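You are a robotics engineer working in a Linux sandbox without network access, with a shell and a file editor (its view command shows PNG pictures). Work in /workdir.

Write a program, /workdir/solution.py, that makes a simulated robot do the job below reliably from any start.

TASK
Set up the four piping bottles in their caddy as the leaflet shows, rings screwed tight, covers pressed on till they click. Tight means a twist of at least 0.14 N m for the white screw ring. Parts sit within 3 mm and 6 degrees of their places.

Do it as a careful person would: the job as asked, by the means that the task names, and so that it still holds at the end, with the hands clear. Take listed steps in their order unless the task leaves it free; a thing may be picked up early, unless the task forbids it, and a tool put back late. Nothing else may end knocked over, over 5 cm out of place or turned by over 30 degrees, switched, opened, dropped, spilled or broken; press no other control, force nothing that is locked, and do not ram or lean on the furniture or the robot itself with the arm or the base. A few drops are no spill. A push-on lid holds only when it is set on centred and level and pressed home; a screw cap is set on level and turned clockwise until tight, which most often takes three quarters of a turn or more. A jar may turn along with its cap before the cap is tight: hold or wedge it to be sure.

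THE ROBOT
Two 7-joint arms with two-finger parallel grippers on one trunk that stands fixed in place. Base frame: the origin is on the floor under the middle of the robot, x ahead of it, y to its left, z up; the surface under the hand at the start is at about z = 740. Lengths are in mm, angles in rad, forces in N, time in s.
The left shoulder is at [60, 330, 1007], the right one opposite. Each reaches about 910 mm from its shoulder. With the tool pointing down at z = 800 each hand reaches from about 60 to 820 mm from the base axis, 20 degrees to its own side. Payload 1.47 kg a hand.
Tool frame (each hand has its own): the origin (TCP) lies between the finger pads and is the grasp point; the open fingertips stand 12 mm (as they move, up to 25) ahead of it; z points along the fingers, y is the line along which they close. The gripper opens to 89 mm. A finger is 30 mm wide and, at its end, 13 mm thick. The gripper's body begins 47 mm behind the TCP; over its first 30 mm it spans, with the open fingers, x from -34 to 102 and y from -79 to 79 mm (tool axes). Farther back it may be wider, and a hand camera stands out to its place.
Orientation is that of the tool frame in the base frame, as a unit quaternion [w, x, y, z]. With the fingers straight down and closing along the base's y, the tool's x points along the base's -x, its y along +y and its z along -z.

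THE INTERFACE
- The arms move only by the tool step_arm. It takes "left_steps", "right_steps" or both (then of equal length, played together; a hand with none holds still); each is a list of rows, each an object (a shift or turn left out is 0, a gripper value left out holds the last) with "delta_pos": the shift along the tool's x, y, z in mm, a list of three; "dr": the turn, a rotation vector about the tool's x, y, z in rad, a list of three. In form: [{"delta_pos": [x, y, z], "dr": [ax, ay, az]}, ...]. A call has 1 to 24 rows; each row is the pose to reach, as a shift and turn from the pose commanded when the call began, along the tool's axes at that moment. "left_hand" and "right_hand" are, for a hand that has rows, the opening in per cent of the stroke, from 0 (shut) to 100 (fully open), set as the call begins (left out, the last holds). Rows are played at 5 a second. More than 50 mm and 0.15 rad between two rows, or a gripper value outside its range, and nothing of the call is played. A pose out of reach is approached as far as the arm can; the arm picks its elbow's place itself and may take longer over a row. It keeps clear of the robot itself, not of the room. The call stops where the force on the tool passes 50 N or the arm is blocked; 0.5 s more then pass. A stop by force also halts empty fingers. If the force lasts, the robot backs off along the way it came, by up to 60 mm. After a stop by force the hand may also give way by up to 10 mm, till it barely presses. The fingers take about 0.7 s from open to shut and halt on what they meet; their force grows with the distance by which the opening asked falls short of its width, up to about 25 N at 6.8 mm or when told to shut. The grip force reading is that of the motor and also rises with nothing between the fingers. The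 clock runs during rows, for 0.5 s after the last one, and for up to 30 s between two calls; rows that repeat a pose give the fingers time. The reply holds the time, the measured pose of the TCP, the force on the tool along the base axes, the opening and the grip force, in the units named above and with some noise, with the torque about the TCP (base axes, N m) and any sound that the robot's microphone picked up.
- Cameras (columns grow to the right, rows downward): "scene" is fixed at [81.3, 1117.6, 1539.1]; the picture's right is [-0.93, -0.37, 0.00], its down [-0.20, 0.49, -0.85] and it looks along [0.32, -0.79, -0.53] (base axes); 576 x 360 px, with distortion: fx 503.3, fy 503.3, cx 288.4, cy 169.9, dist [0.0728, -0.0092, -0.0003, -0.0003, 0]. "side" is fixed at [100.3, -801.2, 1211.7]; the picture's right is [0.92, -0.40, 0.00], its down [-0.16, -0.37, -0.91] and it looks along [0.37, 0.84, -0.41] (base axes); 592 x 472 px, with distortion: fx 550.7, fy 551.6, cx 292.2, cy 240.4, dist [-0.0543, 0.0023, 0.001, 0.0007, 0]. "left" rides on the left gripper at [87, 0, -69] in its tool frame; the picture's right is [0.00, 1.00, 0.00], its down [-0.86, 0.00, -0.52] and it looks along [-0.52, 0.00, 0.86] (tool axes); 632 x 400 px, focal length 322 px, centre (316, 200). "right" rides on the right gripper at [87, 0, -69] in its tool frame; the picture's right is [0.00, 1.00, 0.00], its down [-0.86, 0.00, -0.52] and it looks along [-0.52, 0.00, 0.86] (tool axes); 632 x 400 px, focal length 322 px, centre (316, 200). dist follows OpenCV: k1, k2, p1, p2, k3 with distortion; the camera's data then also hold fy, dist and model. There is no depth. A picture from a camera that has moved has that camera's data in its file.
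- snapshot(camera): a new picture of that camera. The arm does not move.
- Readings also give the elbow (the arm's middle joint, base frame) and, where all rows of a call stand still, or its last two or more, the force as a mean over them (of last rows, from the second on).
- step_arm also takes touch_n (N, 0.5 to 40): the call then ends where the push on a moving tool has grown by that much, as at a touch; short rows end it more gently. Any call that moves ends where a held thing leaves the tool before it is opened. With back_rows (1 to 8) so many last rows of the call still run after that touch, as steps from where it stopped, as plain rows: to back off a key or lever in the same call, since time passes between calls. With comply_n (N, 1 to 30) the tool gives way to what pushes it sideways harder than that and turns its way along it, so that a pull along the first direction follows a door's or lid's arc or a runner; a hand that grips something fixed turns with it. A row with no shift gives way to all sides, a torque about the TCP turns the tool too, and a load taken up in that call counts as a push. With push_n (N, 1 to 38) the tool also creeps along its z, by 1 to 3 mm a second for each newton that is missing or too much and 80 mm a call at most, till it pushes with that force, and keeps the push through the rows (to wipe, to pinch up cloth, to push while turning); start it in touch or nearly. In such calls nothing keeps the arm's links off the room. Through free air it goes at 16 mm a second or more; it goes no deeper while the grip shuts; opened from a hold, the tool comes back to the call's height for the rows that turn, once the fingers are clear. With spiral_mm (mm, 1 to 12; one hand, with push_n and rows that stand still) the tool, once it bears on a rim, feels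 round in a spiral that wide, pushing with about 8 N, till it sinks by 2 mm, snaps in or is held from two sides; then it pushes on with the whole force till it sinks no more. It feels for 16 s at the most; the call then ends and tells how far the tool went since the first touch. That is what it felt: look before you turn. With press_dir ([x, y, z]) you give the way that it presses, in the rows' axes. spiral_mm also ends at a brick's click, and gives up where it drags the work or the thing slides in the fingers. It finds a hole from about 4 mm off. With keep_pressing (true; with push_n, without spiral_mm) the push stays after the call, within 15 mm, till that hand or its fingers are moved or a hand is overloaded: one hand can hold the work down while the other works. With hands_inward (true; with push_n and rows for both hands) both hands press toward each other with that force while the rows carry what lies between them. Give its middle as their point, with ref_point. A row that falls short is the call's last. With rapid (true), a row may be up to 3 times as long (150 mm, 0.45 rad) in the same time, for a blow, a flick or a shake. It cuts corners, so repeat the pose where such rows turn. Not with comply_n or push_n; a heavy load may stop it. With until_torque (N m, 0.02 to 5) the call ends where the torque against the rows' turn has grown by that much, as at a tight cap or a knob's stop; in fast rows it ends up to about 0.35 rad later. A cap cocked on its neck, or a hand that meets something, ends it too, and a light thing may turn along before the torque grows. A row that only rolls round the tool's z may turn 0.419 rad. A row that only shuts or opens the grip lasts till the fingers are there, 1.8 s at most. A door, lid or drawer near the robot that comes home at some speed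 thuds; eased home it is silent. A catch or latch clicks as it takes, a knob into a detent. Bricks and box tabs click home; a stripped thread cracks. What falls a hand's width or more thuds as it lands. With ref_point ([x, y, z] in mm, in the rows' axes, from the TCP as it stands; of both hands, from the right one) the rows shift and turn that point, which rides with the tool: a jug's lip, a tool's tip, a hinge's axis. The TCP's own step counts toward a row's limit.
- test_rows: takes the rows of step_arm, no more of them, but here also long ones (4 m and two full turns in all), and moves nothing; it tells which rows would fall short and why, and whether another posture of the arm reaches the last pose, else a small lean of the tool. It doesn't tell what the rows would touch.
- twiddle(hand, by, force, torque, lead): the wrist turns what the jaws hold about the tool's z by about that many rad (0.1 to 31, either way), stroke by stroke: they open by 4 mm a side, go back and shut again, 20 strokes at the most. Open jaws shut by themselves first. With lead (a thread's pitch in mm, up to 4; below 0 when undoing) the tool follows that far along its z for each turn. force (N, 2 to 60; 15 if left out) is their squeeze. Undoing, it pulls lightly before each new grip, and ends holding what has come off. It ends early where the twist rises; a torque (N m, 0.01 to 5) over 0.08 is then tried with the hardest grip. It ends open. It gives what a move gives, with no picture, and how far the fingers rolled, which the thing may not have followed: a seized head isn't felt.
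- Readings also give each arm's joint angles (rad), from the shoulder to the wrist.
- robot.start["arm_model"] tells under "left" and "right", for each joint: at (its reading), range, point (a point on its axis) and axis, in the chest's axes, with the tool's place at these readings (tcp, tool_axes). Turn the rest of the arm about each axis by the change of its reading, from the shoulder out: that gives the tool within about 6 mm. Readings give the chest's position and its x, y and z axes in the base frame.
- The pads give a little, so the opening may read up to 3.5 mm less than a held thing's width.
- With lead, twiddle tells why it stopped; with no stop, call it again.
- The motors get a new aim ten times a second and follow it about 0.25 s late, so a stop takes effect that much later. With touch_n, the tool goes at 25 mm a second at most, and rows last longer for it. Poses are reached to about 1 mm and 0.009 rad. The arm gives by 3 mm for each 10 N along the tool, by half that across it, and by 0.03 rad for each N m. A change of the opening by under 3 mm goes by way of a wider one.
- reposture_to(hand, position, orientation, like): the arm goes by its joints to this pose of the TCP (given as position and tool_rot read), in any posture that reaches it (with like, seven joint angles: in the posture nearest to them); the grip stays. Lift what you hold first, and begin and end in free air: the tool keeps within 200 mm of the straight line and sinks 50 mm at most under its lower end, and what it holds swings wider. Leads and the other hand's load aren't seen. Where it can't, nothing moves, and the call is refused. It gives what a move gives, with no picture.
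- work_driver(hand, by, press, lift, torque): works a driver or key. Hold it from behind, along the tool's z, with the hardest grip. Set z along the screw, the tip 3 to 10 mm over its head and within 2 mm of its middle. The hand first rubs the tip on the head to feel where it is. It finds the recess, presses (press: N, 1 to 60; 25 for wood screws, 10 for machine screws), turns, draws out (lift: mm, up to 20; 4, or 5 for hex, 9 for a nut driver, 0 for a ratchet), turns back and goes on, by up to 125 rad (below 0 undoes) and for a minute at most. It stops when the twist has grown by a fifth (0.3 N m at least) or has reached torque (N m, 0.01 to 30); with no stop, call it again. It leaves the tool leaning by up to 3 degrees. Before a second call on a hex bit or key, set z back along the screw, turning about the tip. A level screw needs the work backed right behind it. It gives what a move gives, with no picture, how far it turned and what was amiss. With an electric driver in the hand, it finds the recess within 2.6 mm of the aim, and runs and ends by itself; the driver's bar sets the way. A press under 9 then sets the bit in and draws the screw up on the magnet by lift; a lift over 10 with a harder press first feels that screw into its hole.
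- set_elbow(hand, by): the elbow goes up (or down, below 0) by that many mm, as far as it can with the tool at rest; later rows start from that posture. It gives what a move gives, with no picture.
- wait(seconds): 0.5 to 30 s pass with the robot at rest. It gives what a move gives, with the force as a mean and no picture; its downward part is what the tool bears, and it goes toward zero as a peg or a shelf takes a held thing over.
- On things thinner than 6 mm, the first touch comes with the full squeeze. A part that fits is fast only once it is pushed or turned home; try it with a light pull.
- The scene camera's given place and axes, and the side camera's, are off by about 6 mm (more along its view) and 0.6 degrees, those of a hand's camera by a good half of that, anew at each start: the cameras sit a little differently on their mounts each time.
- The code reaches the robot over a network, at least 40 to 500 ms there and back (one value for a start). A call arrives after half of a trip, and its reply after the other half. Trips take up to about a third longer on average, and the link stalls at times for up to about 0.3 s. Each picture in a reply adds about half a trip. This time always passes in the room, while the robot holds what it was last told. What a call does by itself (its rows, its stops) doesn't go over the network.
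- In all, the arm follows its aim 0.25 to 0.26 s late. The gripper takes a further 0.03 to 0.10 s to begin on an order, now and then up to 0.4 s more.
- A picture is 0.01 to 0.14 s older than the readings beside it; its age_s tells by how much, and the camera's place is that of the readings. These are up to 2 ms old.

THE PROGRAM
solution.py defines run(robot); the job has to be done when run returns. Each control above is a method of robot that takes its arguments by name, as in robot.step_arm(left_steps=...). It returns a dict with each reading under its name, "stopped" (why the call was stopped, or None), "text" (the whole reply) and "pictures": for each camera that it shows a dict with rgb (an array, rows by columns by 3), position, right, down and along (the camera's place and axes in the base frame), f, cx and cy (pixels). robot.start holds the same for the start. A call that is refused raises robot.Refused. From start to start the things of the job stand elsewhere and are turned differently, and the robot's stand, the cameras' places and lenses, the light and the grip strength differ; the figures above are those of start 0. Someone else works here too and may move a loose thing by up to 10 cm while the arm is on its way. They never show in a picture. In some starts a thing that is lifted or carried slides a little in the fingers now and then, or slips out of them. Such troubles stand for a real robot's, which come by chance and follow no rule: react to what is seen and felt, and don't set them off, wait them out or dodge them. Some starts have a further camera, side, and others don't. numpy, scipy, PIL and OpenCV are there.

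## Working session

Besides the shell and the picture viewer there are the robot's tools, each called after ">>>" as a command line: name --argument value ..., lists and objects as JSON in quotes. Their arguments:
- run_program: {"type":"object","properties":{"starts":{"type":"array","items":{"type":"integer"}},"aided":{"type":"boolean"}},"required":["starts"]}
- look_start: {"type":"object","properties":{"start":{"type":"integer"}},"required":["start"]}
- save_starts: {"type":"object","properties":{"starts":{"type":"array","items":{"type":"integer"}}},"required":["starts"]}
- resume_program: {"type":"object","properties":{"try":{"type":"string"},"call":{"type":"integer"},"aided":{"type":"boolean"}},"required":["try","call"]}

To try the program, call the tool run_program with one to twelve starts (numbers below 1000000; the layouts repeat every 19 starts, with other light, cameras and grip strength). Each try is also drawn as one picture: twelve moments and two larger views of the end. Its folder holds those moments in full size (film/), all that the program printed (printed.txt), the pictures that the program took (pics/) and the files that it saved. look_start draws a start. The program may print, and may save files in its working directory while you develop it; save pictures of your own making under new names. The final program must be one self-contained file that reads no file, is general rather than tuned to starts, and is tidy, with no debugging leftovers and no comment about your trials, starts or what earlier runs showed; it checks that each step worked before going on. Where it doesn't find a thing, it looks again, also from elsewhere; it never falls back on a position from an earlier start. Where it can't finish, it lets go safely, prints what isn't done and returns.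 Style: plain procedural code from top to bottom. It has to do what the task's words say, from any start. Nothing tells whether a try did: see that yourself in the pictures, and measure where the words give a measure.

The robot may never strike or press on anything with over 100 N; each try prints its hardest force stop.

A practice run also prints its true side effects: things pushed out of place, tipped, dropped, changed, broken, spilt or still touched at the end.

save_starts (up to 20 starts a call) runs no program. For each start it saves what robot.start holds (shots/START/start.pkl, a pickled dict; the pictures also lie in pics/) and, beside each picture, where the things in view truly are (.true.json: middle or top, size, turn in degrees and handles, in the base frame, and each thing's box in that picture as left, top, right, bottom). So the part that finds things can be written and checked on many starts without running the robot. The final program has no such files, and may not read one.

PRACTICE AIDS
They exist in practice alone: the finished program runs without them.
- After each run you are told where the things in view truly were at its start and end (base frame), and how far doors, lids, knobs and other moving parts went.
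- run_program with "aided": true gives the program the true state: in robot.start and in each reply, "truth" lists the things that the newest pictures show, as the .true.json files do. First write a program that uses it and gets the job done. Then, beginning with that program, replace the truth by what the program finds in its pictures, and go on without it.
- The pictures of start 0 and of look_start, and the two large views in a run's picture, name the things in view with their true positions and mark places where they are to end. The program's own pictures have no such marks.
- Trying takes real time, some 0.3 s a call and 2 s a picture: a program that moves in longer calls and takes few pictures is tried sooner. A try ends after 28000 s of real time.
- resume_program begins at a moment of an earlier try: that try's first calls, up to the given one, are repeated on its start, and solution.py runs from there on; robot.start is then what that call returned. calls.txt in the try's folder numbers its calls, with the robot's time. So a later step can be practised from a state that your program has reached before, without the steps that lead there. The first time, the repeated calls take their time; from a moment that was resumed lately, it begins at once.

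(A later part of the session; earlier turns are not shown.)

```bash
cd /workdir; cat src/b_models.py; cat dev/wrap.py 2>/dev/null || ls dev src
```

```text
# ---------------------------------------------------------------- solid models

def girdle(z, half, corner, step):
    """Points and tangents round a square with rounded corners (a circle if corner equals half)."""
    flat = 2 * (half - corner)
    side = flat + np.pi / 2 * corner
    count = max(3, round(side / step))
    run = (np.arange(count) + 0.5) / count * side
    spin = np.exp(1j * np.clip(run - flat, 0, None) / corner)
    place = half - corner + 1j * (np.minimum(run, flat) - flat / 2) + corner * spin
    quarters = 1j ** np.arange(4)[:, None]
    place, along = (place * quarters).ravel(), (1j * spin * quarters).ravel()
    return (np.column_stack([place.real, place.imag, np.full(len(place), z)]),
            np.column_stack([along.real, along.imag, np.zeros(len(place))]))


def inside(kind, points, inset=0.15):
    """Which points (in the part's frame) lie in its material."""
    wall, bore = np.array(SHAPES[kind]["wall"]).T, np.array(SHAPES[kind]["bore"]).T
    x, y, z = np.abs(points[..., 0]), np.abs(points[..., 1]), points[..., 2]
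    half, corner = np.interp(z, wall[0], wall[1]), np.interp(z, wall[0], wall[2])
    out = np.hypot(np.maximum(x - half + corner, 0), np.maximum(y - half + corner, 0)) - corner
    hole = np.interp(z, bore[0], bore[1])
    return ((z > inset) & (z < wall[0, -1] - inset) & (out < -inset)
            & ((hole == 0) | (np.hypot(x, y) > hole + inset)))


@functools.lru_cache(None)
def fixed_edges(kind):
    """A model's edges that don't depend on the view: points, tangents, and whether they are sharp."""
    if kind == "caddy":
        boxes = [(0, 0, *CADDY_SIZE[:2])]
        for x in POCKET_X:
            boxes += [(x, 0, POCKET_MOUTH, POCKET_MOUTH), (x, STRIP_Y, *STRIP_SIZE)]
        rows = []
        for x, y, length, width in boxes:
            for sign in (-0.5, 0.5):
                rows += [(x + s, y + sign * width, CADDY_SIZE[2], 1, 0, 0)
                         for s in np.linspace(-length / 2, length / 2, 2 + int(length / 7))[1:-1]]
                rows += [(x + sign * length, y + s, CADDY_SIZE[2], 0, 1, 0)
                         for s in np.linspace(-width / 2, width / 2, 4 + int(width / 10))[1:-1]]
        rows = np.array(rows, float)
        return rows[:, :3], rows[:, 3:], np.ones(len(rows), bool)
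    shape = SHAPES[kind]
    rows = shape["marks"] + [row for row in shape["wall"] if row not in shape["marks"]]
    rings = [girdle(*row, shape["step"]) for row in rows]
    sharp = [np.full(len(ring[0]), row in shape["marks"]) for row, ring in zip(rows, rings)]
    return np.vstack([r[0] for r in rings]), np.vstack([r[1] for r in rings]), np.concatenate(sharp)


def flank_lines(kind, eye):
    """Points and tangents on the lines along which the view grazes a part's wall."""
    shape = SHAPES[kind]
    points, tangents = [], []
    for (z0, half0, r0), (z1, half1, r1) in itertools.pairwise(shape["wall"]):
        count = round((z1 - z0) / shape["step"])
        if count == 0 or half0 - r0 != half1 - r1:
            continue
        share = (np.arange(count)[:, None] + 0.5) / count
        for centre in {(sx * (half0 - r0), sy * (half0 - r0)) for sx in (-1, 1) for sy in (-1, 1)}:
            sight = eye[:2] - centre
            cosine = (r0 + (r1 - r0) / (z1 - z0) * (eye[2] - z0)) / (np.hypot(*sight) + 1e-9)
            if abs(cosine) >= 1:
                continue
            for angle in np.arctan2(sight[1], sight[0]) + np.arccos(cosine) * np.array([-1, 1]):
                way = np.array([np.cos(angle), np.sin(angle)])
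                low, high = np.append(centre + r0 * way, z0), np.append(centre + r1 * way, z1)
                points.append(low + share * (high - low))
                tangents.append(np.tile(unit(high - low), (count, 1)))
    return points, tangents


def seen_edges(kind, eye):
    """The points and tangents of a model's edges that are seen from eye (all in its frame)."""
    points, tangents, sharp = fixed_edges(kind)
    if kind == "caddy":
        return points, tangents
    more_points, more_tangents = flank_lines(kind, eye)
    points, tangents = np.vstack([points] + more_points), np.vstack([tangents] + more_tangents)
    sharp = np.append(sharp, np.zeros(len(points) - len(sharp), bool))
    steps = np.append([-4.0, -2.0, -1.0], np.geomspace(0.7, 1.1 * height(kind) + 15, 22))
    hit = inside(kind, points[:, None] + steps[:, None] * unit(eye - points)[:, None])
    keep = ~hit[:, 3:].any(1) & (sharp | ~hit[:, :3].any(1)) & ~inside(kind, points, 0.3)
    if eye[2] > 0:
        outward = np.hypot(points[:, 0], points[:, 1]) > SHAPES[kind]["bore"][0][1] + 0.1
        keep &= (points[:, 2] > 0) | outward
    return points[keep], tangents[keep]


def streaks(eye):
    """Points and tangents on the side of a nozzle that faces eye: the steel gleams along these lines."""
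    wall = np.array(SHAPES["nozzle"]["wall"]).T
    z, angle = (grid.ravel() for grid in np.meshgrid(np.arange(4.0, 29, 3), np.linspace(-0.9, 0.9, 7)))
    angle = angle + np.arctan2(eye[1], eye[0])
    outward = np.column_stack([np.cos(angle), np.sin(angle), np.zeros(len(angle))])
    low, high = (outward * np.interp(z + k, wall[0], wall[1])[:, None] + UP * (z + k)[:, None] for k in (0, 1))
    return low, unit(high - low)


def tip_length(gap):
    """How far the fingertips stand ahead of the TCP at this opening."""
    return np.interp(gap, [0, 27, 53, 70, 89], [25, 25, 22.5, 19, 12])


def finger_boxes(gap):
    """Boxes (x0, x1, y0, y1, z0, z1 in the tool frame) round the fingers and their links."""
    tip, y = tip_length(gap), gap / 2
    boxes = [(-15, 15, y, y + 7, tip - 40, tip), (-9, 9, y, y + 13, tip - 40, tip - 9),
             (-15, 15, y, y + 19, tip - 55, tip - 38), (-15, 15, y + 3, y + 32, tip - 70, tip - 52)]
    return boxes + [(x0, x1, -y1, -y0, z0, z1) for x0, x1, y0, y1, z0, z1 in boxes]


# ---------------------------------------------------------------- pictures

def make_view(picture, hand, tcp, tool, gap):
    """A picture with what is needed to measure in it."""
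    image = cv2.GaussianBlur(np.asarray(picture["rgb"], np.float32), (0, 0), 0.8)
    dx, dy = (cv2.Sobel(image, cv2.CV_32F, *order) / 8 for order in ((1, 0), (0, 1)))
    twice = np.dstack([(dx * dx - dy * dy).mean(2), 2 * (dx * dy).mean(2)])
    power = np.hypot(twice[..., 0], twice[..., 1])
    floor = max(9.0, 8 * float(np.median(power)))
    axes = Rotation.from_matrix(np.column_stack([picture[k] for k in ("right", "down", "along")]))
    view = {"hand": hand, "image": image, "tcp": tcp, "tool": tool, "gap": gap, "f": picture["f"],
            "centre": np.array([picture["cx"], picture["cy"]]) - 0.5,
            "given": (np.array(picture["position"], float), axes.as_matrix()),
            "edges": twice / (cv2.dilate(power, np.ones((3, 3))) + floor)[..., None]}
    aim_view(view)
    view["clear"] = np.ones(power.shape, np.uint8)
    for box in finger_boxes(gap):
        corners = np.array(list(itertools.product(box[:2], box[2:4], box[4:])))
        hull = cv2.convexHull(project(view, tcp + corners @ tool.T).astype(np.int32))
        cv2.fillConvexPoly(view["clear"], hull, 0)
    view["clear"] = cv2.erode(view["clear"], np.ones((13, 13)), borderValue=0)
    return view


def aim_view(view):
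    """Sets the camera's true place from the given one and the measured error of its mount."""
    place, axes = view["given"]
    mount = world["mount"].get(view["hand"], np.zeros(6))
    view["eye"], view["axes"] = place + axes @ mount[:3], axes @ turn(mount[3:])


def project(view, points):
    q = (points - view["eye"]) @ view["axes"]
    return view["centre"] + view["f"] * q[..., :2] / np.maximum(q[..., 2:], 1.0)


def sample(image, pixels):
    """The image's values at the pixels (any shape, last axis column and row); zero outside it."""
    flat = pixels.reshape(-1, 2).astype(np.float32)
    padded = np.pad(flat, ((0, 1024 - len(flat) % 1024), (0, 0))).reshape(-1, 1024, 2)
    values = cv2.remap(image, padded, None, cv2.INTER_LINEAR)
    return values.reshape(-1, *image.shape[2:])[:len(flat)].reshape(pixels.shape[:-1] + image.shape[2:])


def covered(points, eye, others):
    """Which points are hidden from eye by these parts."""
    hidden = np.zeros(len(points), bool)
    rays = points[:, None] + np.arange(2.0, 170.0, 4.0)[:, None] * unit(eye - points)[:, None]
    for other in others:
        if np.linalg.norm(rays[:, ::5] - middle(other), axis=2).min() < 0.6 * height(other["kind"]) + 25:
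            hidden |= inside(other["kind"], (rays - other["p"]) @ other["R"], -1.0).any(1)
    return hidden


def lines_in(view, thing, local, tangents):
    """Short lines on a thing as a view shows them: their base-frame points, pixels and normals."""
    points = point_of(thing, local)
    pixels = project(view, points)
    return points, pixels, unit(project(view, points + tangents @ thing["R"].T) - pixels)[:, ::-1] * (1, -1)


def expected_edges(thing, view, others=()):
    """Where a thing's edges should show: base-frame points, pixels, normals, and the share in sight."""
    local, tangents = seen_edges(thing["kind"], (view["eye"] - thing["p"]) @ thing["R"])
    showing = local[:, 2] >= thing.get("sunk", 0)
    points, pixels, normals = lines_in(view, thing, local[showing], tangents[showing])
    keep = (sample(view["clear"], pixels) > 0.5) | bool(thing.get("held"))
    if len(others) and keep.any():
        keep &= ~covered(points, view["eye"], others)
    return points[keep], pixels[keep], normals[keep], keep.mean()


def edge_fit_at(view, pixels, normals):
    """How well the picture has an edge with that normal at each pixel: 1 at best, about 0 by chance."""
    edges = sample(view["edges"], pixels)
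    nx, ny = normals[..., 0], normals[..., 1]
    return edges[..., 0] * (nx * nx - ny * ny) + edges[..., 1] * 2 * nx * ny


def balance(directions):
    """Weights that give each direction of edge a like say, however long it is."""
    weights = ((unit(directions) @ unit(directions).T) ** 12).sum(1) ** -0.8
    return weights / weights.sum()


def match(thing, view, others=()):
    """How well a thing's model matches one picture, or None if it is mostly out of sight."""
    _, pixels, normals, share = expected_edges(thing, view, others)
    if share < (0.25 if thing["kind"] == "caddy" or "sunk" in thing else 0.6):
        return None
    near = pixels + np.array([-0.7, 0.0, 0.7])[:, None, None] * normals
    score = edge_fit_at(view, near, normals).max(0) @ balance(normals)
    if thing["kind"] == "nozzle":
        _, pixels, normals = lines_in(view, thing, *streaks((view["eye"] - thing["p"]) @ thing["R"]))
        score += GLEAM * max(0, edge_fit_at(view, pixels, normals).mean() - 0.12)
    return float(score)


def nearest_edges(view, pixels, normals, reach):
    """The offset along each normal to the most likely edge, and that edge's weight."""
    offsets = np.arange(-reach - 0.5, reach + 0.6, 0.5)
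    line = pixels[:, None] + offsets[:, None] * normals[:, None]
    strength = edge_fit_at(view, line, normals[:, None])
    step = 0.7 * normals[:, None]
    slope = np.linalg.norm(sample(view["image"], line + step) - sample(view["image"], line - step), axis=2)
    peak = (slope[:, 1:-1] >= slope[:, :-2]) & (slope[:, 1:-1] > slope[:, 2:])
    merit = peak * np.maximum(strength[:, 1:-1], 0) * slope[:, 1:-1] ** 0.3
    merit *= np.exp(-0.5 * (offsets[1:-1] / reach) ** 2)
    rows, best = np.arange(len(pixels)), merit.argmax(1) + 1
    before, top, after = (slope[rows, best + k] for k in (-1, 0, 1))
    fine = np.clip(0.5 * (before - after) / (before - 2 * top + after - 1e-6), -0.5, 0.5)
    return offsets[best] + 0.5 * fine, np.maximum(strength[rows, best], 0) * (merit.max(1) > 0)


def best_shift(view, pixels, normals, reach):
    """The shift of all the pixels together, by up to reach, that lays them best on edges."""
    shifts = np.array(list(itertools.product(np.arange(-reach, reach + 0.1, 1.5), repeat=2)))
    scores = edge_fit_at(view, pixels + shifts[:, None], normals) @ balance(normals)
    return shifts[np.argmax(scores * (1 - 0.15 * (shifts ** 2).sum(1) / reach ** 2))]


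def fit(thing, views, spread, reaches=(4, 3, 2, 1.5), others=(), mounts=False):
    """The thing, moved to where its edges match the views best.

    spread tells how far it may be off, as shifts along and turns about the base axes (six
    figures, or a covariance); reaches, how many pixels away edges are sought in each round.
    With mounts, the errors of the cameras' mounts are fitted too.
    """
    thing = dict(thing)
    spread = np.array(spread, float)
    stiffness = np.zeros((18, 18))
    stiffness[:6, :6] = np.linalg.inv((np.diag(spread ** 2) if spread.ndim == 1 else spread) + 1e-9 * np.eye(6))
    stiffness[6:, 6:] = np.diag(np.tile([2.5, 2.5, 5.0] + [0.008] * 3, 2) ** -2.0) * (1 if mounts else 1e12)
    state = np.zeros(18)
    if mounts:
        state[6:] = np.concatenate([world["mount"].get(hand, np.zeros(6)) for hand in ("left", "right")])
    for reach in reaches:
        rows, offsets, weights = [np.zeros((0, 18))], [[]], [[]]
        for view in views:
            points, pixels, normals, _ = expected_edges(thing, view, others)
            if len(points) < 8:
                continue
            shift = best_shift(view, pixels, normals, reach) if reach > 4 else np.zeros(2)
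            offset, weight = nearest_edges(view, pixels + shift, normals, min(reach, 4))
            offset += normals @ shift
            q = (points - view["eye"]) @ view["axes"]
            grad = np.column_stack([normals, -(normals * q[:, :2]).sum(1) / q[:, 2]]) * view["f"] / q[:, 2:]
            row = np.zeros((len(q), 18))
            row[:, :3] = grad @ view["axes"].T
            row[:, 3:6] = np.cross(points - middle(thing), row[:, :3])
            first = 6 if view["hand"] == "left" else 12
            row[:, first:first + 6] = -np.hstack([grad, np.cross(q, grad)])
            rows.append(row), offsets.append(offset), weights.append(weight)
        rows, offsets, weights = np.vstack(rows), np.concatenate(offsets), np.concatenate(weights)
        change = np.zeros(18)
        for width in np.geomspace(reach, 0.3 * min(reach, 4), 8):
            trust = 0.5 * weights / (1 + ((offsets - rows @ change) / width) ** 2)
            change = np.linalg.solve(stiffness + (rows.T * trust) @ rows,
                                     (rows.T * trust) @ offsets - stiffness @ state)
        state += change
        centre = middle(thing) + change[:3]
        thing["R"] = turn(change[3:6]) @ thing["R"]
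        thing["p"] = centre - thing["R"][:, 2] * height(thing["kind"]) / 2
        if mounts:
            world["mount"] = {"left": state[6:12].copy(), "right": state[12:].copy()}
            for view in views:
                aim_view(view)
    return thing


# ================================================================ development only
import pickle as _pk, time as _tm, traceback as _tb
np.set_printoptions(precision=1, suppress=True, linewidth=220)
_LOG = open('log.txt', 'w'); _N = [0, 0]; _T0 = _tm.time(); _TRUTH = [None]
def log(*a):
    r = world['reading'] or {}
    print('[%4.0f #%d p%d]' % (r.get('clock', 0), _N[1], _N[0]), *a, file=_LOG, flush=True)
class _Spy:
    def __init__(s, robot): s.r = robot; s.n = 0
    def __getattr__(s, k):
        f = getattr(s.r, k)
        if k in ('start', 'Refused'): return f
        def call(**kw):
            r = f(**kw); s.n += 1; _N[1] = s.n
            if r.get('truth'): _TRUTH[0] = r['truth']
            if k == 'snapshot':
                _N[0] += 1; c = kw['camera']
                d = dict(r['pictures'][c]); d['jpg'] = cv2.imencode('.png', d.pop('rgb'))[1]; d['truth'] = r.get('truth'); d['cam'] = c; d['mount'] = dict(world['mount'])
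                d['read'] = {a: b for a, b in world['reading'].items() if a not in ('pictures', 'truth', 'arm_model')}
                _pk.dump(d, open('s%03d_%s.pkl' % (_N[0], c), 'wb'))
            elif k != 'test_rows':
                ex = [l[:70] for l in r['text'].split('\n') if l and not l.startswith(('left_', 'right_', 'chest', 'clock', 'left joints', 'right joints', 'truth'))]
                h = kw.get('hand') or ('left' if 'left_steps' in kw else 'right')
                print('#%d p%d [%5.0f] %s %s' % (s.n, _N[0], r['clock'], k, h), np.array(r[h + '_position']), 'F', r[h + '_ft_force'], 'gap', r[h + '_finger_gap'], {a: b for a, b in kw.items() if 'steps' not in a}, ex, file=_CALLS, flush=True)
            return r
        return call
_CALLS = open('moves.txt', 'w')

def show(t):
    return '%s%s%s%.2f(%.0f,%.0f,%.0f)' % (t['kind'][0], 'ULD'[int(round(np.degrees(np.arccos(np.clip(t['R'][2, 2], -1, 1))) / 90))], (t.get('flavour') or '')[:2], t.get('score', 0), *middle(t))
def keep(tag, view, things, others=()):
    _pk.dump((things, list(others)), open('k%03d_%s.pk' % (_N[0], tag), 'wb'))
_MARKS = {}; _LIMIT = [3300, 5]
def mark(*a):
    _MARKS[a] = _MARKS.get(a, 0) + 1
    if a != ('end',) and (_tm.time() - _T0 > _LIMIT[0] or _MARKS[a] > _LIMIT[1]):
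        mark('end'); raise SystemError('watchdog')
    log('=====', *a, 'real %.0f cpu %.0f' % (_tm.time() - _T0, _tm.process_time()))
    _pk.dump({k: v for k, v in world.items() if k != 'reading'}, open('w%04d.pk' % _N[1], 'wb'))
_gb = get_bearings
def get_bearings(robot):
    import fcntl, os, select, resource
    while True:
        for k in range(7):
            f = open('/tmp/slot%d' % k, 'w')
            try: fcntl.flock(f, fcntl.LOCK_EX | fcntl.LOCK_NB)
            except OSError: continue
            r = _gb(robot); f.close(); log('slot', k, 'MB', resource.getrusage(0).ru_maxrss // 1000); return r
        select.select([], [], [], 3)
_run = run
def run(robot):
    robot = _Spy(robot)
    if _STATE:
        import base64, zlib
        world.update(_pk.loads(zlib.decompress(base64.b64decode(_STATE)))); robot.n = _N[1] = _CALL
    try:
        (_MAIN or _run)(robot)
    except Exception:
        log(_tb.format_exc()); raise
    mark('end')
_MAIN = None
```

```bash
cd /workdir; cat src/c_search.py src/d_motion.py
```

```text
# ---------------------------------------------------------------- searching

def level_edges(view):
    """A view's edges with the directions that they have on a level plane, and their weights, at half size."""
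    if "level" not in view:
        rays = (np.dstack(np.indices(view["clear"].shape)[::-1]) - view["centre"]) / view["f"]
        twice = view["edges"][..., 0] + 1j * view["edges"][..., 1]
        way = np.exp(0.5j * np.angle(twice))
        normals = np.dstack([way.real, way.imag, -way.real * rays[..., 0] - way.imag * rays[..., 1]]) @ view["axes"].T
        level = np.abs(twice) * np.exp(2j * np.arctan2(normals[..., 1], normals[..., 0]))
        steep = np.maximum(-unit(np.dstack([rays, np.ones(level.shape)])) @ view["axes"][2], 0)
        field = np.dstack([level.real, level.imag, np.ones(level.shape)]) * (view["clear"] * steep ** 2)[..., None]
        view["level"] = cv2.pyrDown(field.astype(np.float32))
    return view["level"]


def edge_layer(views, area, z):
    """The edges that the views agree on at height z over an area (x0, x1, y0, y1), cell by cell."""
    size = (int((area[3] - area[2]) / CELL), int((area[1] - area[0]) / CELL))
    total = np.zeros((size[1], size[0], 3), np.float32)
    for view in views:
        lens = np.array([[view["f"], 0, view["centre"][0]], [0, view["f"], view["centre"][1]], [0, 0, 2]])
        plane = np.column_stack([(0, CELL, 0), (CELL, 0, 0), (area[0], area[2], z) - view["eye"]])
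        total += cv2.warpPerspective(level_edges(view), lens @ view["axes"].T @ plane, size,
                                     flags=cv2.INTER_LINEAR | cv2.WARP_INVERSE_MAP)
    return total[..., :2] / (total[..., 2:] + 0.3)


def posed(kind, centre, tilt=0.0, yaw=0.0):
    """A thing with its middle at centre and its axis tilted toward the heading yaw."""
    axes = turn(UP * yaw) @ turn([0, tilt, 0])
    return {"kind": kind, "R": axes, "p": np.asarray(centre, float) - axes[:, 2] * height(kind) / 2}


def short_edges(field):
    """An edge layer without the lines that run on to both sides."""
    twice = field[..., 0] + 1j * field[..., 1]
    way = 1j * np.exp(0.5j * np.angle(twice)) * 24 / CELL
    cells = np.dstack(np.indices(twice.shape)[::-1])
    same = [(sample(field, cells + sign * np.dstack([way.imag, way.real])) * field).sum(2) for sign in (-1, 1)]
    return field * np.clip(1 - 1.3 * np.minimum(*same) / (np.abs(twice) ** 2 + 1e-4), 0, 1)[..., None].astype(np.float32)


def layers(views, area):
    """A function that gives the two padded edge fields at a height over the table."""
    @functools.lru_cache(18)
    def layer(lift, short):
        field = edge_layer(views, area, world["table"] + lift)
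        return [np.pad(part, BORDER) for part in cv2.split(short_edges(field) if short else field)]
    return layer


def template(thing):
    """The level lines of a thing seen from above: their points, and weights that hold their directions."""
    eye = (UP * 3000 - thing["p"]) @ thing["R"]
    local, tangents = seen_edges(thing["kind"], eye)
    level = np.abs(tangents @ thing["R"][2]) < 0.7
    local, tangents = local[level], tangents[level]
    weights = balance(tangents @ thing["R"][:2].T)
    if thing["kind"] == "nozzle" and is_lying(thing):
        more, more_tangents = streaks(eye)
        local, tangents = np.vstack([local, more]), np.vstack([tangents, more_tangents])
        weights = np.append(weights, np.full(len(more), GLEAM / len(more)))
    return point_of(thing, local), -weights * np.exp(2j * np.arctan2(tangents @ thing["R"][1], tangents @ thing["R"][0]))


def propose(kind, stance, layer, area):
    """Things of one kind and stance where the edges seen from above fit them, the best first."""
    tilt, lift, period, steps = stance
    small = height(kind) < 40
    best, best_yaw = np.zeros((2, *layer(0, small)[0].shape), np.float32)[:, BORDER:-BORDER, BORDER:-BORDER]
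    for yaw in np.arange(steps) * period / steps:
        score = np.zeros(best.shape, np.float32)
        for (x, y, z), weight in zip(*template(posed(kind, UP * lift, tilt, yaw))):
            row, column = BORDER + round(x / CELL), BORDER + round(y / CELL)
            for field, factor in zip(layer(3 * round(z / 3 + 0.3 * small), small), (weight.real, weight.imag)):
                cv2.scaleAdd(field[row:row + best.shape[0], column:column + best.shape[1]], factor, score, dst=score)
        best_yaw[score > best] = yaw
        best = np.maximum(best, score)
    rows, columns = np.nonzero((best == cv2.dilate(best, np.ones((5, 5)))) & (best > 0.03))
    for k in np.argsort(-best[rows, columns]):
        centre = (area[0] + CELL * rows[k], area[2] + CELL * columns[k], world["table"] + lift)
        yield posed(kind, centre, tilt, best_yaw[rows[k], columns[k]])


def support(thing, views, others=()):
    """How well the views bear a thing out; nearer views count more, and a single one counts less."""
    scores = [(match(thing, view, others), view) for view in views]
    rows = np.array([(score, min(1.0, 330 / np.linalg.norm(view["eye"] - middle(thing))) ** 2)
                     for score, view in scores if score is not None] + [(0, 0.25)])
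    return float(rows[:, 0] @ rows[:, 1] / rows[:, 1].sum())


def views_of(thing, views, count):
    """The nearest views that have the thing's middle in their frame."""
    def framed(view):
        return np.all(np.abs(project(view, middle(thing)) - view["centre"]) < view["centre"])
    return sorted(filter(framed, views), key=lambda view: np.linalg.norm(view["eye"] - middle(thing)))[:count]


def texture(view):
    """A view's fine pattern at half size, with its contrast evened out, and the matrix that projects into it."""
    small = cv2.resize(np.log(view["image"].mean(2) + 20), None, fx=0.5, fy=0.5, interpolation=cv2.INTER_AREA)
    fine = small - cv2.GaussianBlur(small, (0, 0), 2.0)
    fine *= cv2.erode(view["clear"], np.ones((5, 5)))[::2, ::2] / np.sqrt(cv2.blur(fine * fine, (7, 7)) + 0.012 ** 2)
    (column, row), f = (view["centre"] - 0.5) / 2, view["f"] / 2
    return fine, np.array([[f, 0, column], [0, f, row], [0, 0, 1]]) @ view["axes"].T


def depth_points(view, others):
    """The points of a view whose height is plain from how its pattern recurs in other views."""
    own, lens = texture(view)
    back, above = np.linalg.inv(lens), view["eye"][2] - world["table"]
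    drops = 1 / np.linspace(1 / (above + 8), 2 / above, 80)
    scores = np.zeros((len(drops), *own[::2, ::2].shape), np.float32)
    for other in others:
        pattern, lens = texture(other)
        for score, drop in zip(scores, drops):
            mapping = lens @ (np.eye(3) - np.outer(view["eye"] - other["eye"], UP) / drop) @ back
            laid = cv2.warpPerspective(pattern, mapping, own.shape[::-1], flags=cv2.INTER_LINEAR | cv2.WARP_INVERSE_MAP)
            score += np.maximum(cv2.blur(own * laid, (9, 9))[::2, ::2], 0) ** 2
    best, top = scores.argmax(0), scores.max(0)
    rival = np.where(np.abs(np.arange(len(drops))[:, None, None] - best) > 4, scores, 0).max(0)
    rows, columns = np.nonzero((top > 0.6) & (rival < 0.7 * top))
    rays = np.column_stack([2 * columns, 2 * rows, np.ones(len(rows))]) @ back.T
    return view["eye"] - rays * (drops[best[rows, columns]] / rays[:, 2])[:, None]


def relief(views):
    """Points above the table on whatever stands there, each found from two views at least."""
    clouds = [depth_points(view, sorted(views, key=lambda other: np.linalg.norm(other["eye"] - view["eye"]))[1:6])
              for view in views]
    points = np.vstack(clouds)
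    votes = sum(spatial.KDTree(cloud).query(points, distance_upper_bound=4)[0] < 4 for cloud in clouds)
    return points[(votes > 1) & (points[:, 2] > world["table"] + 3)]


def measure_grey(views):
    """Notes how the table's colour comes out in each camera."""
    for hand in SIDE:
        pixels = np.vstack([view["image"][::6, ::6][view["clear"][::6, ::6] > 0] for view in views if view["hand"] == hand])
        logs = np.log(pixels[(pixels.max(1) < 245) & (pixels.min(1) > 50)])
        world["grey"][hand] = np.exp(np.median(logs - logs.mean(1, keepdims=True), 0) + np.median(logs.mean(1)))


def colour_misfits(thing, views, spots=None):
    """How far the colour of a thing's wall, or of spots on it, is from each colour that its kind comes in."""
    colours = []
    for view in views:
        local = spots
        if spots is None:
            eye, radius = (view["eye"] - thing["p"]) @ thing["R"], 0.9 * SHAPES[thing["kind"]]["wall"][1][1]
            local = [(radius * np.cos(angle), radius * np.sin(angle), share * height(thing["kind"]))
                     for angle in np.arctan2(eye[1], eye[0]) + np.linspace(-0.8, 0.8, 5) for share in (0.2, 0.35, 0.5)]
        pixels = project(view, point_of(thing, local))
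        pixels = pixels[sample(view["clear"], pixels) > 0.5]
        if len(pixels) > 0.6 * len(local):
            colours.append(np.log((np.median(sample(view["image"], pixels), 0) + 5) / world["grey"][view["hand"]]))
    red, green, blue = np.median(colours, 0) if colours else np.zeros(3)
    tint = np.array([red - green, blue - green, (red + green + blue) / 3])
    return {name: float(np.linalg.norm((tint - known) * (1, 1, 0.4))) for name, known in TINTS[thing["kind"]].items()}


# ---------------------------------------------------------------- moving

def tool_axes(pose):
    return turn(UP * pose[3]) @ turn([0, pose[4], 0]) @ np.diag([-1.0, 1.0, -1.0])


def raised(pose, by):
    return pose + np.array([0, 0, by, 0, 0])


def at_height(pose, z):
    return raised(pose, z - pose[2])


def wrist(hand, pose):
    """The wrist's place as seen from the shoulder, before its offset toward the shoulder."""
    return pose[:3] - 247 * tool_axes(pose)[:, 2] - SHOULDER[hand]


def bearing(hand, pose):
    return np.arctan2(*wrist(hand, pose)[1::-1])


def twist(hand, pose):
    """How far the last joint is turned from the end of its range, roughly."""
    return (SIDE[hand] * (pose[3] - bearing(hand, pose)) + 0.25) % (2 * np.pi) - 0.25


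def in_reach(hand, pose):
    """Whether the pose suits the arm, with some way left to its limits."""
    way, along = wrist(hand, pose), tool_axes(pose)[:, 2]
    stretch = np.linalg.norm(way - 76 * unit(way - along * (way @ along)))
    return 170 < stretch < 636 and 0.1 < twist(hand, pose) < 5.6


def other_hand(hand):
    return "left" if hand == "right" else "right"


def reading(hand, name):
    return world["reading"][f"{hand}_{name}"]


def measured(hand):
    """The hand's pose as last read, and its axes; the yaw tells how the wrist is wound."""
    axes = Rotation.from_quat(np.roll(reading(hand, "tool_rot"), -1)).as_matrix()
    pose = np.array([*reading(hand, "position"), np.arctan2(-axes[0, 1], axes[1, 1]),
                     np.arctan2(axes[2, 0], -axes[2, 2])])
    wound = bearing(hand, pose) + SIDE[hand] * (reading(hand, "joint angles")[6] + 2.9)
    pose[3] = wound + wrap(pose[3] - wound)
    return pose, axes


def rows_through(hand, poses):
    start, axes = measured(hand)
    return [{"delta_pos": ((pose[:3] - start[:3]) @ axes).tolist(),
             "dr": Rotation.from_matrix(axes.T @ tool_axes(pose)).as_rotvec().tolist()} for pose in poses]


def step(robot, hand, rows, gap=None, **options):
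    """Plays rows with one hand; returns why the call was stopped, or None."""
    if gap is not None:
        options[hand + "_hand"] = float(np.clip(100 * gap / FULL_GAP, 0, 100))
    world["reading"] = robot.step_arm(**{hand + "_steps": rows}, **options)
    return world["reading"]["stopped"]


def move(robot, hand, goal, gap=None, stride=40.0, winding=False, **options):
    """Moves straight to a pose, turning the short way unless winding; returns why it stopped, or None."""
    for _ in range(8):
        start = measured(hand)[0]
        way = goal - start
        way[3] = way[3] if winding else wrap(way[3])
        count = int(max(np.linalg.norm(way[:3]) / stride, np.abs(way[3:]).sum() / 0.13)) + 1
        rows = rows_through(hand, [start + way * k / count for k in range(1, min(count, 22) + 1)])
        stopped = step(robot, hand, rows + rows[-1:], gap, **options)
        if stopped or count <= 22:
            return stopped
    return "the pose wasn't reached"


def settle(robot, hand, goal):
    """Corrects the hand's place until it reads as asked."""
    for _ in range(6):
        error = goal[:3] - measured(hand)[0][:3]
        if np.hypot(*error[:2]) < 0.6 and abs(error[2]) < 1.2:
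            return
        move(robot, hand, goal - np.append(0.2 * error, [0, 0]))


def set_gap(robot, hand, gap):
    """Opens or shuts the fingers with the hand at rest; returns the opening reached."""
    step(robot, hand, [{"delta_pos": [0, 0, 0]}] * 5, gap)
    return reading(hand, "finger_gap")


def wound_up(hand, pose):
    """The same pose, with the yaw that lies within the wrist's range."""
    return np.array([*pose[:3], bearing(hand, pose) + SIDE[hand] * twist(hand, pose), pose[4]])


def travel(robot, hand, goal, gap=None):
    """Goes up to the goal's height, at least, and across to it; returns why it stopped, or None."""
    other = other_hand(hand)
    if np.linalg.norm(measured(other)[0][:3] - park_pose(other)[:3]) > 30:
        park(robot, other)
    return cross(robot, hand, goal, gap)


def cross(robot, hand, goal, gap=None):
    start = measured(hand)[0]
    safe = min(goal[2], world["table"] + CRUISE)
    if start[2] < safe - 10:
        move(robot, hand, at_height(start, safe))
    return move(robot, hand, wound_up(hand, goal), gap, winding=True)


def park_pose(hand):
    return np.array([280.0, 500.0 * SIDE[hand], world["table"] + 340, 1.2 * SIDE[hand], 0.0])


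def park(robot, hand):
    start = measured(hand)[0]
    if start[2] < world["table"] + CRUISE - 50:
        move(robot, hand, at_height(start, world["table"] + CRUISE - 40))
    move(robot, hand, wound_up(hand, park_pose(hand)), winding=True)


def look(robot, hand):
    picture = robot.snapshot(camera=hand)["pictures"][hand]
    pose, axes = measured(hand)
    return make_view(picture, hand, pose[:3], axes, reading(hand, "finger_gap"))


def viewpoint(hand, point, turned, lean, z):
    """A pose at height z from which the camera sees a point clear of the fingers; None if out of reach."""
    point = np.array(point, float)
    for _ in range(8):
        pose = np.array([*point[:2], z, 0, lean])
        for _ in range(3):
            pose[3] = bearing(hand, pose) + SIDE[hand] * turned
            axes = tool_axes(pose)
            ray, camera = axes @ [-0.38, 0, 0.925], axes @ CAMERA
            pose[:3] = point + ray * (z + camera[2] - point[2]) / ray[2] - camera
        if in_reach(hand, pose):
            return pose
        point[:2] += 20 * unit(SHOULDER[hand][:2] - point[:2])
    return None


def look_from(robot, hand, poses):
    """Takes a picture from each of the poses that isn't None."""
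    views = []
    for pose in poses:
        if pose is not None:
            travel(robot, hand, pose, FULL_GAP)
            views.append(look(robot, hand))
    return views


def survey(robot, shift=0.0):
    """Pictures of the whole table from both hands; shift gives other viewpoints."""
    views = []
    rows = [(270, 0.3), (420, 0.15), (560, 0.0), (700, -0.2)]
    for hand, columns in (("left", (430, 240, 50)), ("right", (-120, -330, -540))):
        stops = [(x, y + shift, lean) for k, y in enumerate(columns) for x, lean in rows[::(-1) ** k]]
        views += look_from(robot, hand, [viewpoint(hand, (x, y, world["table"]), 0.3, lean, world["table"] + CRUISE)
                                         for x, y, lean in stops])
    return views
```

```bash
cd /workdir; cat src/e_finding.py src/f_planning.py
```

```text
# ---------------------------------------------------------------- finding things

def set_mounts(mounts, views):
    world["mount"] = dict(mounts)
    for view in views:
        aim_view(view)


def find_caddy(views, area, mounts=False):
    """The caddy, or None; with mounts, the cameras' mounts are measured on it too."""
    given, tried = dict(world["mount"]), []
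    for guess in itertools.islice(propose("caddy", STANCES["caddy"][0], layers(views, area), area), 6):
        for flip in (0, np.pi):
            set_mounts(given, views)
            near = views_of(guess, views, 10)
            caddy = fit(dict(guess, R=guess["R"] @ turn(UP * flip)), near, [6, 6, 0.1, 0, 0, 0.03],
                        (12, 6, 4, 3, 2), stacked(), mounts)
            tried.append((support(caddy, near, stacked()), caddy, world["mount"]))
    score, caddy, found_mounts = max(tried, key=lambda row: row[0], default=(0, None, given))
    set_mounts(found_mounts if score > 0.4 else given, views)
    return caddy if score > 0.4 else None


def calibrate(robot, views):
    """Measures how the cameras sit on the hands, by looking at the caddy from all round; tells if that worked."""
    caddy, more = world["caddy"], []
    for hand in ("right", "left"):
        angles = zip((0.4, 1.6, 2.9, 4.2, 5.4), (0.0, 0.4, -0.15, 0.4, -0.15))
        more += look_from(robot, hand, [viewpoint(hand, point_of(caddy, UP * CADDY_SIZE[2]), turned, lean, world["table"] + 200)
                                        for turned, lean in angles])
    world["caddy"] = fit(caddy, more + views_of(caddy, views, 8), [5, 5, 0.3, 0, 0, 0.03],
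                         (21, 12, 6, 4, 3, 2, 1.5), mounts=True)
    set_mounts(world["mount"], views)
    return all(support(world["caddy"], [view for view in more if view["hand"] == hand]) > 0.55 for hand in SIDE)


def read_pockets(views):
    """Notes which pocket is for which flavour, by the colour of the strip beside it."""
    caddy = world["caddy"]
    strips = [[(x + along, STRIP_Y, CADDY_SIZE[2]) for along in np.linspace(-20, 20, 9)] for x in POCKET_X]
    misfits = [list(colour_misfits(caddy, views_of(caddy, views, 10), strip).values()) for strip in strips]
    world["pockets"] = {FLAVOURS[k]: POCKET_X[pocket] for pocket, k in zip(*optimize.linear_sum_assignment(np.square(misfits)))}


def stacked():
    """The parts that are set up in the caddy."""
    return [part for stack in world["stacks"].values() for part in stack]


def near_to(thing, points, margin):
    """Which points lie in the box or cylinder round a thing, widened by margin."""
    local = (points - middle(thing)) @ thing["R"]
    if thing["kind"] in ("caddy", "bottle"):
        size = CADDY_SIZE if thing["kind"] == "caddy" else (44, 44, height("bottle"))
        return np.all(np.abs(local) < np.array(size) / 2 + margin, axis=-1)
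    return ((np.hypot(local[..., 0], local[..., 1]) < SHAPES[thing["kind"]]["wall"][0][1] + margin)
            & (np.abs(local[..., 2]) < height(thing["kind"]) / 2 + margin))


def is_sure(thing):
    return thing["score"] >= SURE[thing["kind"]]


def screens(thing):
    """The tall things that may hide a thing."""
    return stacked() + [other for other in world["things"] if other["kind"] == "bottle" and is_sure(other)
                        and not near_to(other, middle(thing), 0)]


def judged(guess, views):
    """A guess fitted to the views from several sides, with its flavour and a score for how sure it is."""
    kind, lying = guess["kind"], is_lying(guess)
    near, others, tried = views_of(guess, views, 5), screens(guess), []
    shifts = [(0, 0, 0)] + [(4, 0, 0), (-4, 0, 0), (0, 4, 0), (0, -4, 0)] * int(lying)
    for shift, flip in itertools.product(shifts, (0, np.pi) if kind in ("ring", "cover") else (0,)):
        axes = guess["R"] @ turn([0, flip, 0])
        thing = dict(guess, R=axes, p=middle(guess) + shift - axes[:, 2] * height(kind) / 2)
        thing = fit(thing, near, [3, 3, 2.5, 0.04 * lying, 0.04 * lying, 0.15], (4, 2.5, 1.5), others)
        tried.append((support(thing, near, others) - 0.02 * (axes[2, 2] < -0.7), thing))
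        if tried[0][0] < 0.22:
            break
    score, thing = max(tried, key=lambda row: row[0])
    misfits = colour_misfits(thing, near)
    flavour = min(misfits, key=misfits.get)
    return dict(thing, flavour=flavour, score=score - 0.5 * max(misfits[flavour] - 0.25, 0))


def clash(thing, other):
    """Whether two finds can't both be true."""
    if thing.get("flavour") and (thing["kind"], thing["flavour"]) == (other["kind"], other.get("flavour")):
        return True
    return near_to(thing, middle(other), 5) or near_to(other, middle(thing), 5)


def note(thing):
    """Enters a find among the loose parts, unless something surer speaks against it."""
    rivals = [other for other in world["things"] if clash(thing, other)]
    if thing["score"] > max([0.25] + [other["score"] for other in rivals]) and not any(
            clash(thing, other) for other in [world["caddy"]] + stacked()):
        world["things"] = [other for other in world["things"] if not clash(thing, other)] + [thing]


def forget(part):
    world["things"] = [other for other in world["things"] if other is not part]


def known_things():
    return [world["caddy"]] + stacked() + list(filter(is_sure, world["things"]))


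def take_stock(views, area, count):
    """Brings the loose parts and the clutter in an area up to date, from up to count guesses for each stance."""
    for thing in list(world["things"]):
        x, y, _ = middle(thing)
        seen = [view for view in views_of(thing, views, 5) if match(thing, view, screens(thing)) is not None]
        if area[0] < x < area[1] and area[2] < y < area[3] and len(seen) > 1:
            forget(thing)
            note(judged(thing, views))
    layer = layers(views, area)
    for kind in SURE:
        for stance in STANCES[kind]:
            guesses = (guess for guess in propose(kind, stance, layer, area)
                       if not any(clash(guess, other) for other in known_things()))
            for _ in range(count):
                complete = sum(thing["kind"] == kind for thing in known_things()) >= len(FLAVOURS)
                guess = None if complete else next(guesses, None)
                if guess is None:
                    break
                note(judged(guess, views))
    update_clutter(relief(views))


def update_clutter(points):
    """Adds points to the clutter, and takes out of it what belongs to known things or is stray."""
    points = np.unique(np.round(np.vstack([world["clutter"], points]) / 2) * 2, axis=0)
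    points = points[~np.any([near_to(thing, points, 13) for thing in known_things()], axis=0)]
    world["clutter"] = points[spatial.KDTree(points).query(points, 5)[0][:, -1] < 6]


def look_round(robot, point):
    """Takes stock of the neighbourhood of a point from three sides."""
    hand = min(SIDE, key=lambda hand: np.linalg.norm(point - SHOULDER[hand]))
    views = look_from(robot, hand, [viewpoint(hand, point, turned, lean, world["table"] + 200)
                                    for turned, lean in ((1.7, 0.0), (0.4, 0.2), (0.4, -0.25))])
    take_stock(views, (point[0] - 130, point[0] + 130, point[1] - 130, point[1] + 130), 15)
    log('round', point, [show(t) for t in world["things"] if np.linalg.norm(middle(t) - point) < 130])


def find(robot, kind, flavour, failed):
    """A loose part for this flavour's bottle, as just seen from close by; None if it can't be found.

    Sure, upright parts at which no grip has failed come first; then doubtful ones are looked at in turn.
    """
    def misses(part, spots):
        return sum(np.linalg.norm((middle(part) - spot[:3])[:2]) < 35 for spot in spots)

    def rank(part):
        if not is_sure(part):
            return 0, -misses(part, failed), part["score"]
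        return int(misses(part, failed) < 3), -misses(part, failed) - is_lying(part), part["p"][1]

    for shift in (None, 70.0, -70.0):
        if shift:
            take_stock(survey(robot, shift), WORKSPACE, 120)
            log('survey', [show(t) for t in world["things"]])
        spots = []
        for _ in range(10):
            parts = [part for part in parts_for(kind, flavour) if is_sure(part) or not misses(part, spots)]
            if not parts:
                break
            spots.append(middle(max(parts, key=rank)))
            look_round(robot, spots[-1])
            for part in sorted(parts_for(kind, flavour), key=lambda part: -part["score"]):
                if misses(part, spots[-1:]) and part["score"] > 0.85 * SURE[kind]:
                    part["score"] = max(part["score"], SURE[kind])
                    update_clutter(np.zeros((0, 3)))
                    return part
    return None


def parts_for(kind, flavour):
    return [part for part in world["things"] if part["kind"] == kind and part["flavour"] in (None, flavour)]


def find_caddy_again(robot, hand):
    """Looks for the caddy round its last known place with a free hand, and moves its stacks along with it."""
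    old = world["caddy"]
    x, y, z = point_of(old, UP * CADDY_SIZE[2])
    views = look_from(robot, hand, [viewpoint(hand, (x + dx, y + dy, z), 0.4, 0.15, world["table"] + CRUISE)
                                    for dx, dy in ((-70, -90), (70, -90), (70, 90), (-70, 90))])
    stacks, world["stacks"] = world["stacks"], {}
    new = find_caddy(views, (x - 180, x + 180, y - 180, y + 180))
    world["stacks"] = stacks
    if new is not None:
        move_caddy(new)
    return new is not None


def move_caddy(new):
    old, world["caddy"] = world["caddy"], new
    for part in stacked():
        part["p"], part["R"] = point_of(new, (part["p"] - old["p"]) @ old["R"]), new["R"] @ old["R"].T @ part["R"]


# ---------------------------------------------------------------- planning

def box_points(box, spacing):
    """Points on the faces of a box (x0, x1, y0, y1, z0, z1)."""
    lines = [np.linspace(low, high, 2 + int((high - low) / spacing)) for low, high in zip(box[::2], box[1::2])]
    points = np.array(list(itertools.product(*lines)))
    return points[np.any((points == box[::2]) | (points == box[1::2]), axis=1)]


@functools.lru_cache(None)
def hand_points(gap):
    """Points on the hand and wrist, in the tool frame."""
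    span = 64 + gap / 6
    body = [(-18, 18, -span, span, -110, -47), (-36, 36, -44, 44, -130, -47), (36, 104, -30, 30, -110, -47),
            (-48, 48, -48, 48, -290, -130)]
    return np.vstack([box_points(box, 8) for box in finger_boxes(gap)] + [box_points(box, 18) for box in body])


def skin(thing):
    """Points on a thing's outside."""
    if thing["kind"] == "caddy":
        length, width, top = CADDY_SIZE
        return point_of(thing, box_points((-length / 2, length / 2, -width / 2, width / 2, 0, top), 6))
    wall = np.array(SHAPES[thing["kind"]]["wall"]).T
    return point_of(thing, np.vstack([girdle(z, np.interp(z, wall[0], wall[1]), np.interp(z, wall[0], wall[2]), 5)[0]
                                      for z in np.linspace(0, wall[0, -1], 2 + int(wall[0, -1] / 5))]))


def obstacles(ignored=(), ignored_height=0.0):
    """A search tree of points on all that stands on the table, the clutter filled down to it."""
    clutter = world["clutter"][world["clutter"][:, 2] > world["table"] + ignored_height]
    clutter = np.vstack([clutter - UP * drop for drop in np.arange(4.0, 200.0, 6.0)])
    things = [thing for thing in known_things() if not any(thing is other for other in ignored)]
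    return spatial.KDTree(np.vstack([clutter[clutter[:, 2] > world["table"] + 2]] + [skin(thing) for thing in things]))


def clearance(tree, pose, gap):
    """How near the hand comes to an obstacle at this pose; counted up to 30 mm."""
    points = pose[:3] + hand_points(round(gap)) @ tool_axes(pose).T
    return min(30.0, tree.query(points, distance_upper_bound=30)[0].min())


def lowest(pose, gap):
    return pose[2] + (hand_points(round(gap)) @ tool_axes(pose)[2]).min()


def carry_height(kind):
    return world["table"] + (CRUISE if kind == "bottle" else CRUISE - 25)


def pose_cost(hand, pose, kind, tree, gap, slack=0.0):
    """How awkward a pose is to come down to; infinite if the hand can't come within slack of it."""
    if not (in_reach(hand, pose) and in_reach(hand, at_height(pose, carry_height(kind)))):
        return np.inf
    room = clearance(tree, pose, gap)
    if room < 2.5 and (not slack or clearance(tree, raised(pose, slack), gap) < 2.5):
        return np.inf
    return 300 / max(room, 2.5) + 3 * abs(twist(hand, pose) - 1.0)


def in_tool(part, place, axes):
    """A part's pose in the frame of a tool."""
    return dict(part, R=axes.T @ part["R"], p=(part["p"] - place) @ axes, held=True)


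def in_base(grip, place, axes):
    return dict(grip, R=axes @ grip["R"], p=place + axes @ grip["p"])


def upright_lean(grip):
    """The lean of the hand at which the held part is upright; infinite if it is held by its ends."""
    x, y, z = grip["R"][:, 2]
    return np.arctan2(x, -z) if abs(y) < 0.5 else np.inf


def seat_point(kind, flavour):
    """Where a part's foot comes to rest on this flavour's stack."""
    if kind == "bottle":
        return point_of(world["caddy"], (world["pockets"][flavour], 0, POCKET_FLOOR))
    return world["stacks"][flavour][0]["p"] + UP * SEAT[kind]


def seat_pose(grip, flavour, yaw):
    """The hand's pose, at about this yaw, that has the held part on its seat."""
    pose = np.array([0, 0, 0, yaw, upright_lean(grip)])
    if grip["kind"] == "bottle":
        pose[3] += wrap(heading(world["caddy"]) - heading(in_base(grip, pose[:3], tool_axes(pose))), np.pi / 2)
    pose[:3] = seat_point(grip["kind"], flavour) - tool_axes(pose) @ grip["p"]
    return pose


def plan_seat(hand, grip, flavour, tree):
    """The cost of the best pose for putting the held part on its seat, and that pose."""
    kind = grip["kind"]
    if abs(upright_lean(grip)) > 0.5:
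        return np.inf, None
    yaws = heading(world["caddy"]) + np.arange(0, 2 * np.pi, np.pi / (2 if kind == "bottle" else 6))
    poses = [seat_pose(grip, flavour, yaw) for yaw in yaws]
    return min(((pose_cost(hand, pose, kind, tree, WIDTH[kind] + 10), pose) for pose in poses), key=lambda row: row[0])


def grips_for(part):
    """The ways to close the fingers on a part: the pose, the width held, and how much higher would still do."""
    kind, axis, floor = part["kind"], part["R"][:, 2], skin(part)[:, 2].min()
    along, yaw = GRIP_HEIGHT[kind], np.arctan2(axis[1], axis[0])
    if is_lying(part):
        leans, spare = (0, -0.24, 0.24, -0.45, 0.45), middle(part)[2] - floor - 4
        ways = [(point_of(part, UP * (along + 2.5)), yaw + k * np.pi, WIDTH[kind], min(spare, 8)) for k in (0, 1)]
        for k, aside in itertools.product((-1, 1), (-7, 0, 7) if kind != "bottle" else ()):
            point = middle(part) + aside * unit(np.cross(UP, axis))
            ways.append((point, yaw + k * np.pi / 2, height(kind), 1 if kind == "nozzle" else spare + 4))
    else:
        leans = (0, -0.15, 0.15, -0.3, 0.3, -0.45, 0.45)
        point = point_of(part, UP * (along if axis[2] > 0 else height(kind) - along))
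        ways = [(point, heading(part) + yaw, WIDTH[kind], 3)
                for yaw in np.arange(0, 2 * np.pi, np.pi / (2 if kind == "bottle" else 12))]
    for (point, yaw, width, slack), lean in itertools.product(ways, leans):
        pose = np.array([*point, yaw, lean])
        pose[:3] -= PAD * tool_axes(pose)[:, 2]
        yield raised(pose, max(0, floor + 2 - lowest(pose, width))), width, slack


def righting_lean(grip, lean, excess=0.0):
    """The lean that takes a part picked up at this lean a step toward upright; None if there is none."""
    wanted = upright_lean(grip)
    if wanted < np.inf and abs(wrap(wanted - lean)) > 2.4:
        wanted = lean + np.pi / 2
    possible = np.clip(wanted, *LEAN_RANGE)
    return possible if abs(wanted - possible) <= RIGHTING[grip["kind"]] + excess else None


def plan_pick(part, flavour, failed, cramped=False):
    """The best way to take a part, or None; poses like the failed ones are avoided.

    For a cramped part, low clutter counts as something that the fingers can ease aside.
    """
    kind, plans, seat_costs = part["kind"], [], {}
    tree, seat_tree = obstacles([part], 45 * cramped), obstacles([part] + world["stacks"][flavour])
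    for hand, (pose, width, slack) in itertools.product(SIDE, grips_for(part)):
        cost, gap = min((pose_cost(hand, pose, kind, tree, width + 2 * play, slack) + 100 / play, width + 2 * play)
                        for play in ((4,) if cramped else (4, 7, 12)))
        if cost == np.inf or (cramped and (pose[4] or width != WIDTH[kind])):
            continue
        grip = in_tool(part, pose[:3], tool_axes(pose))
        if part["R"][2, 2] < 0.7:
            cost += 150 * (righting_lean(grip, pose[4]) is None) + 30 * (width != WIDTH[kind])
        else:
            if (hand, pose[4]) not in seat_costs:
                seat_costs[hand, pose[4]] = min(plan_seat(hand, grip, flavour, seat_tree)[0], 120)
            cost += seat_costs[hand, pose[4]]
        cost += 80 * abs(pose[4]) + 100 * sum(
            np.linalg.norm(pose[:2] - other[:2]) < 25 and abs(wrap(pose[3] - other[3], np.pi)) < 0.5 for other in failed)
        plans.append({"cost": cost, "hand": hand, "pose": pose, "width": width, "gap": gap, "slack": slack, "cramped": cramped})
    if plans or cramped:
        return min(plans, key=lambda plan: plan["cost"], default=None)
    return plan_pick(part, flavour, failed, True)


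def plan_put_down(hand, grip, lean, flavour):
    """Poses for setting the held part down where there is room and its seat is within reach, the best first."""
    kind, tree, plans = grip["kind"], obstacles(), []
    seat = point_of(world["caddy"], (world["pockets"][flavour], 0, 0))
    shoulder = min(SHOULDER.values(), key=lambda shoulder: np.linalg.norm(shoulder - seat))
    spots = np.array(list(itertools.product(np.arange(250, 700, 25), np.arange(-450, 451, 25), [world["table"] + 4])))
    spots = spots[world["ground"].find_simplex(spots[:, :2]) >= 0]
    room = np.minimum(tree.query(spots)[0], spatial.KDTree(world["clutter"]).query(spots)[0])
    costs = 2000 / np.clip(room, 1, 70) + np.maximum(np.linalg.norm((spots - shoulder)[:, :2], axis=1) - 600, 0)
    for cost, spot in zip(costs[room > 35], spots[room > 35]):
        for turned in (0.6, 1.8, 2.6, 3.1, 3.7):
            pose = np.array([*spot, np.arctan2(*(spot - SHOULDER[hand])[1::-1]) + SIDE[hand] * turned, lean])
            part = in_base(grip, pose[:3], tool_axes(pose))
            pose[:2] += (spot - middle(part))[:2]
            pose[2] += spot[2] - min(skin(part)[:, 2].min(), lowest(pose, grip["width"]))
            plans.append((cost + pose_cost(hand, raised(pose, 4), kind, tree, grip["width"] + 20), pose))
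    return [pose for cost, pose in sorted(plans, key=lambda plan: plan[0]) if cost < np.inf]
```

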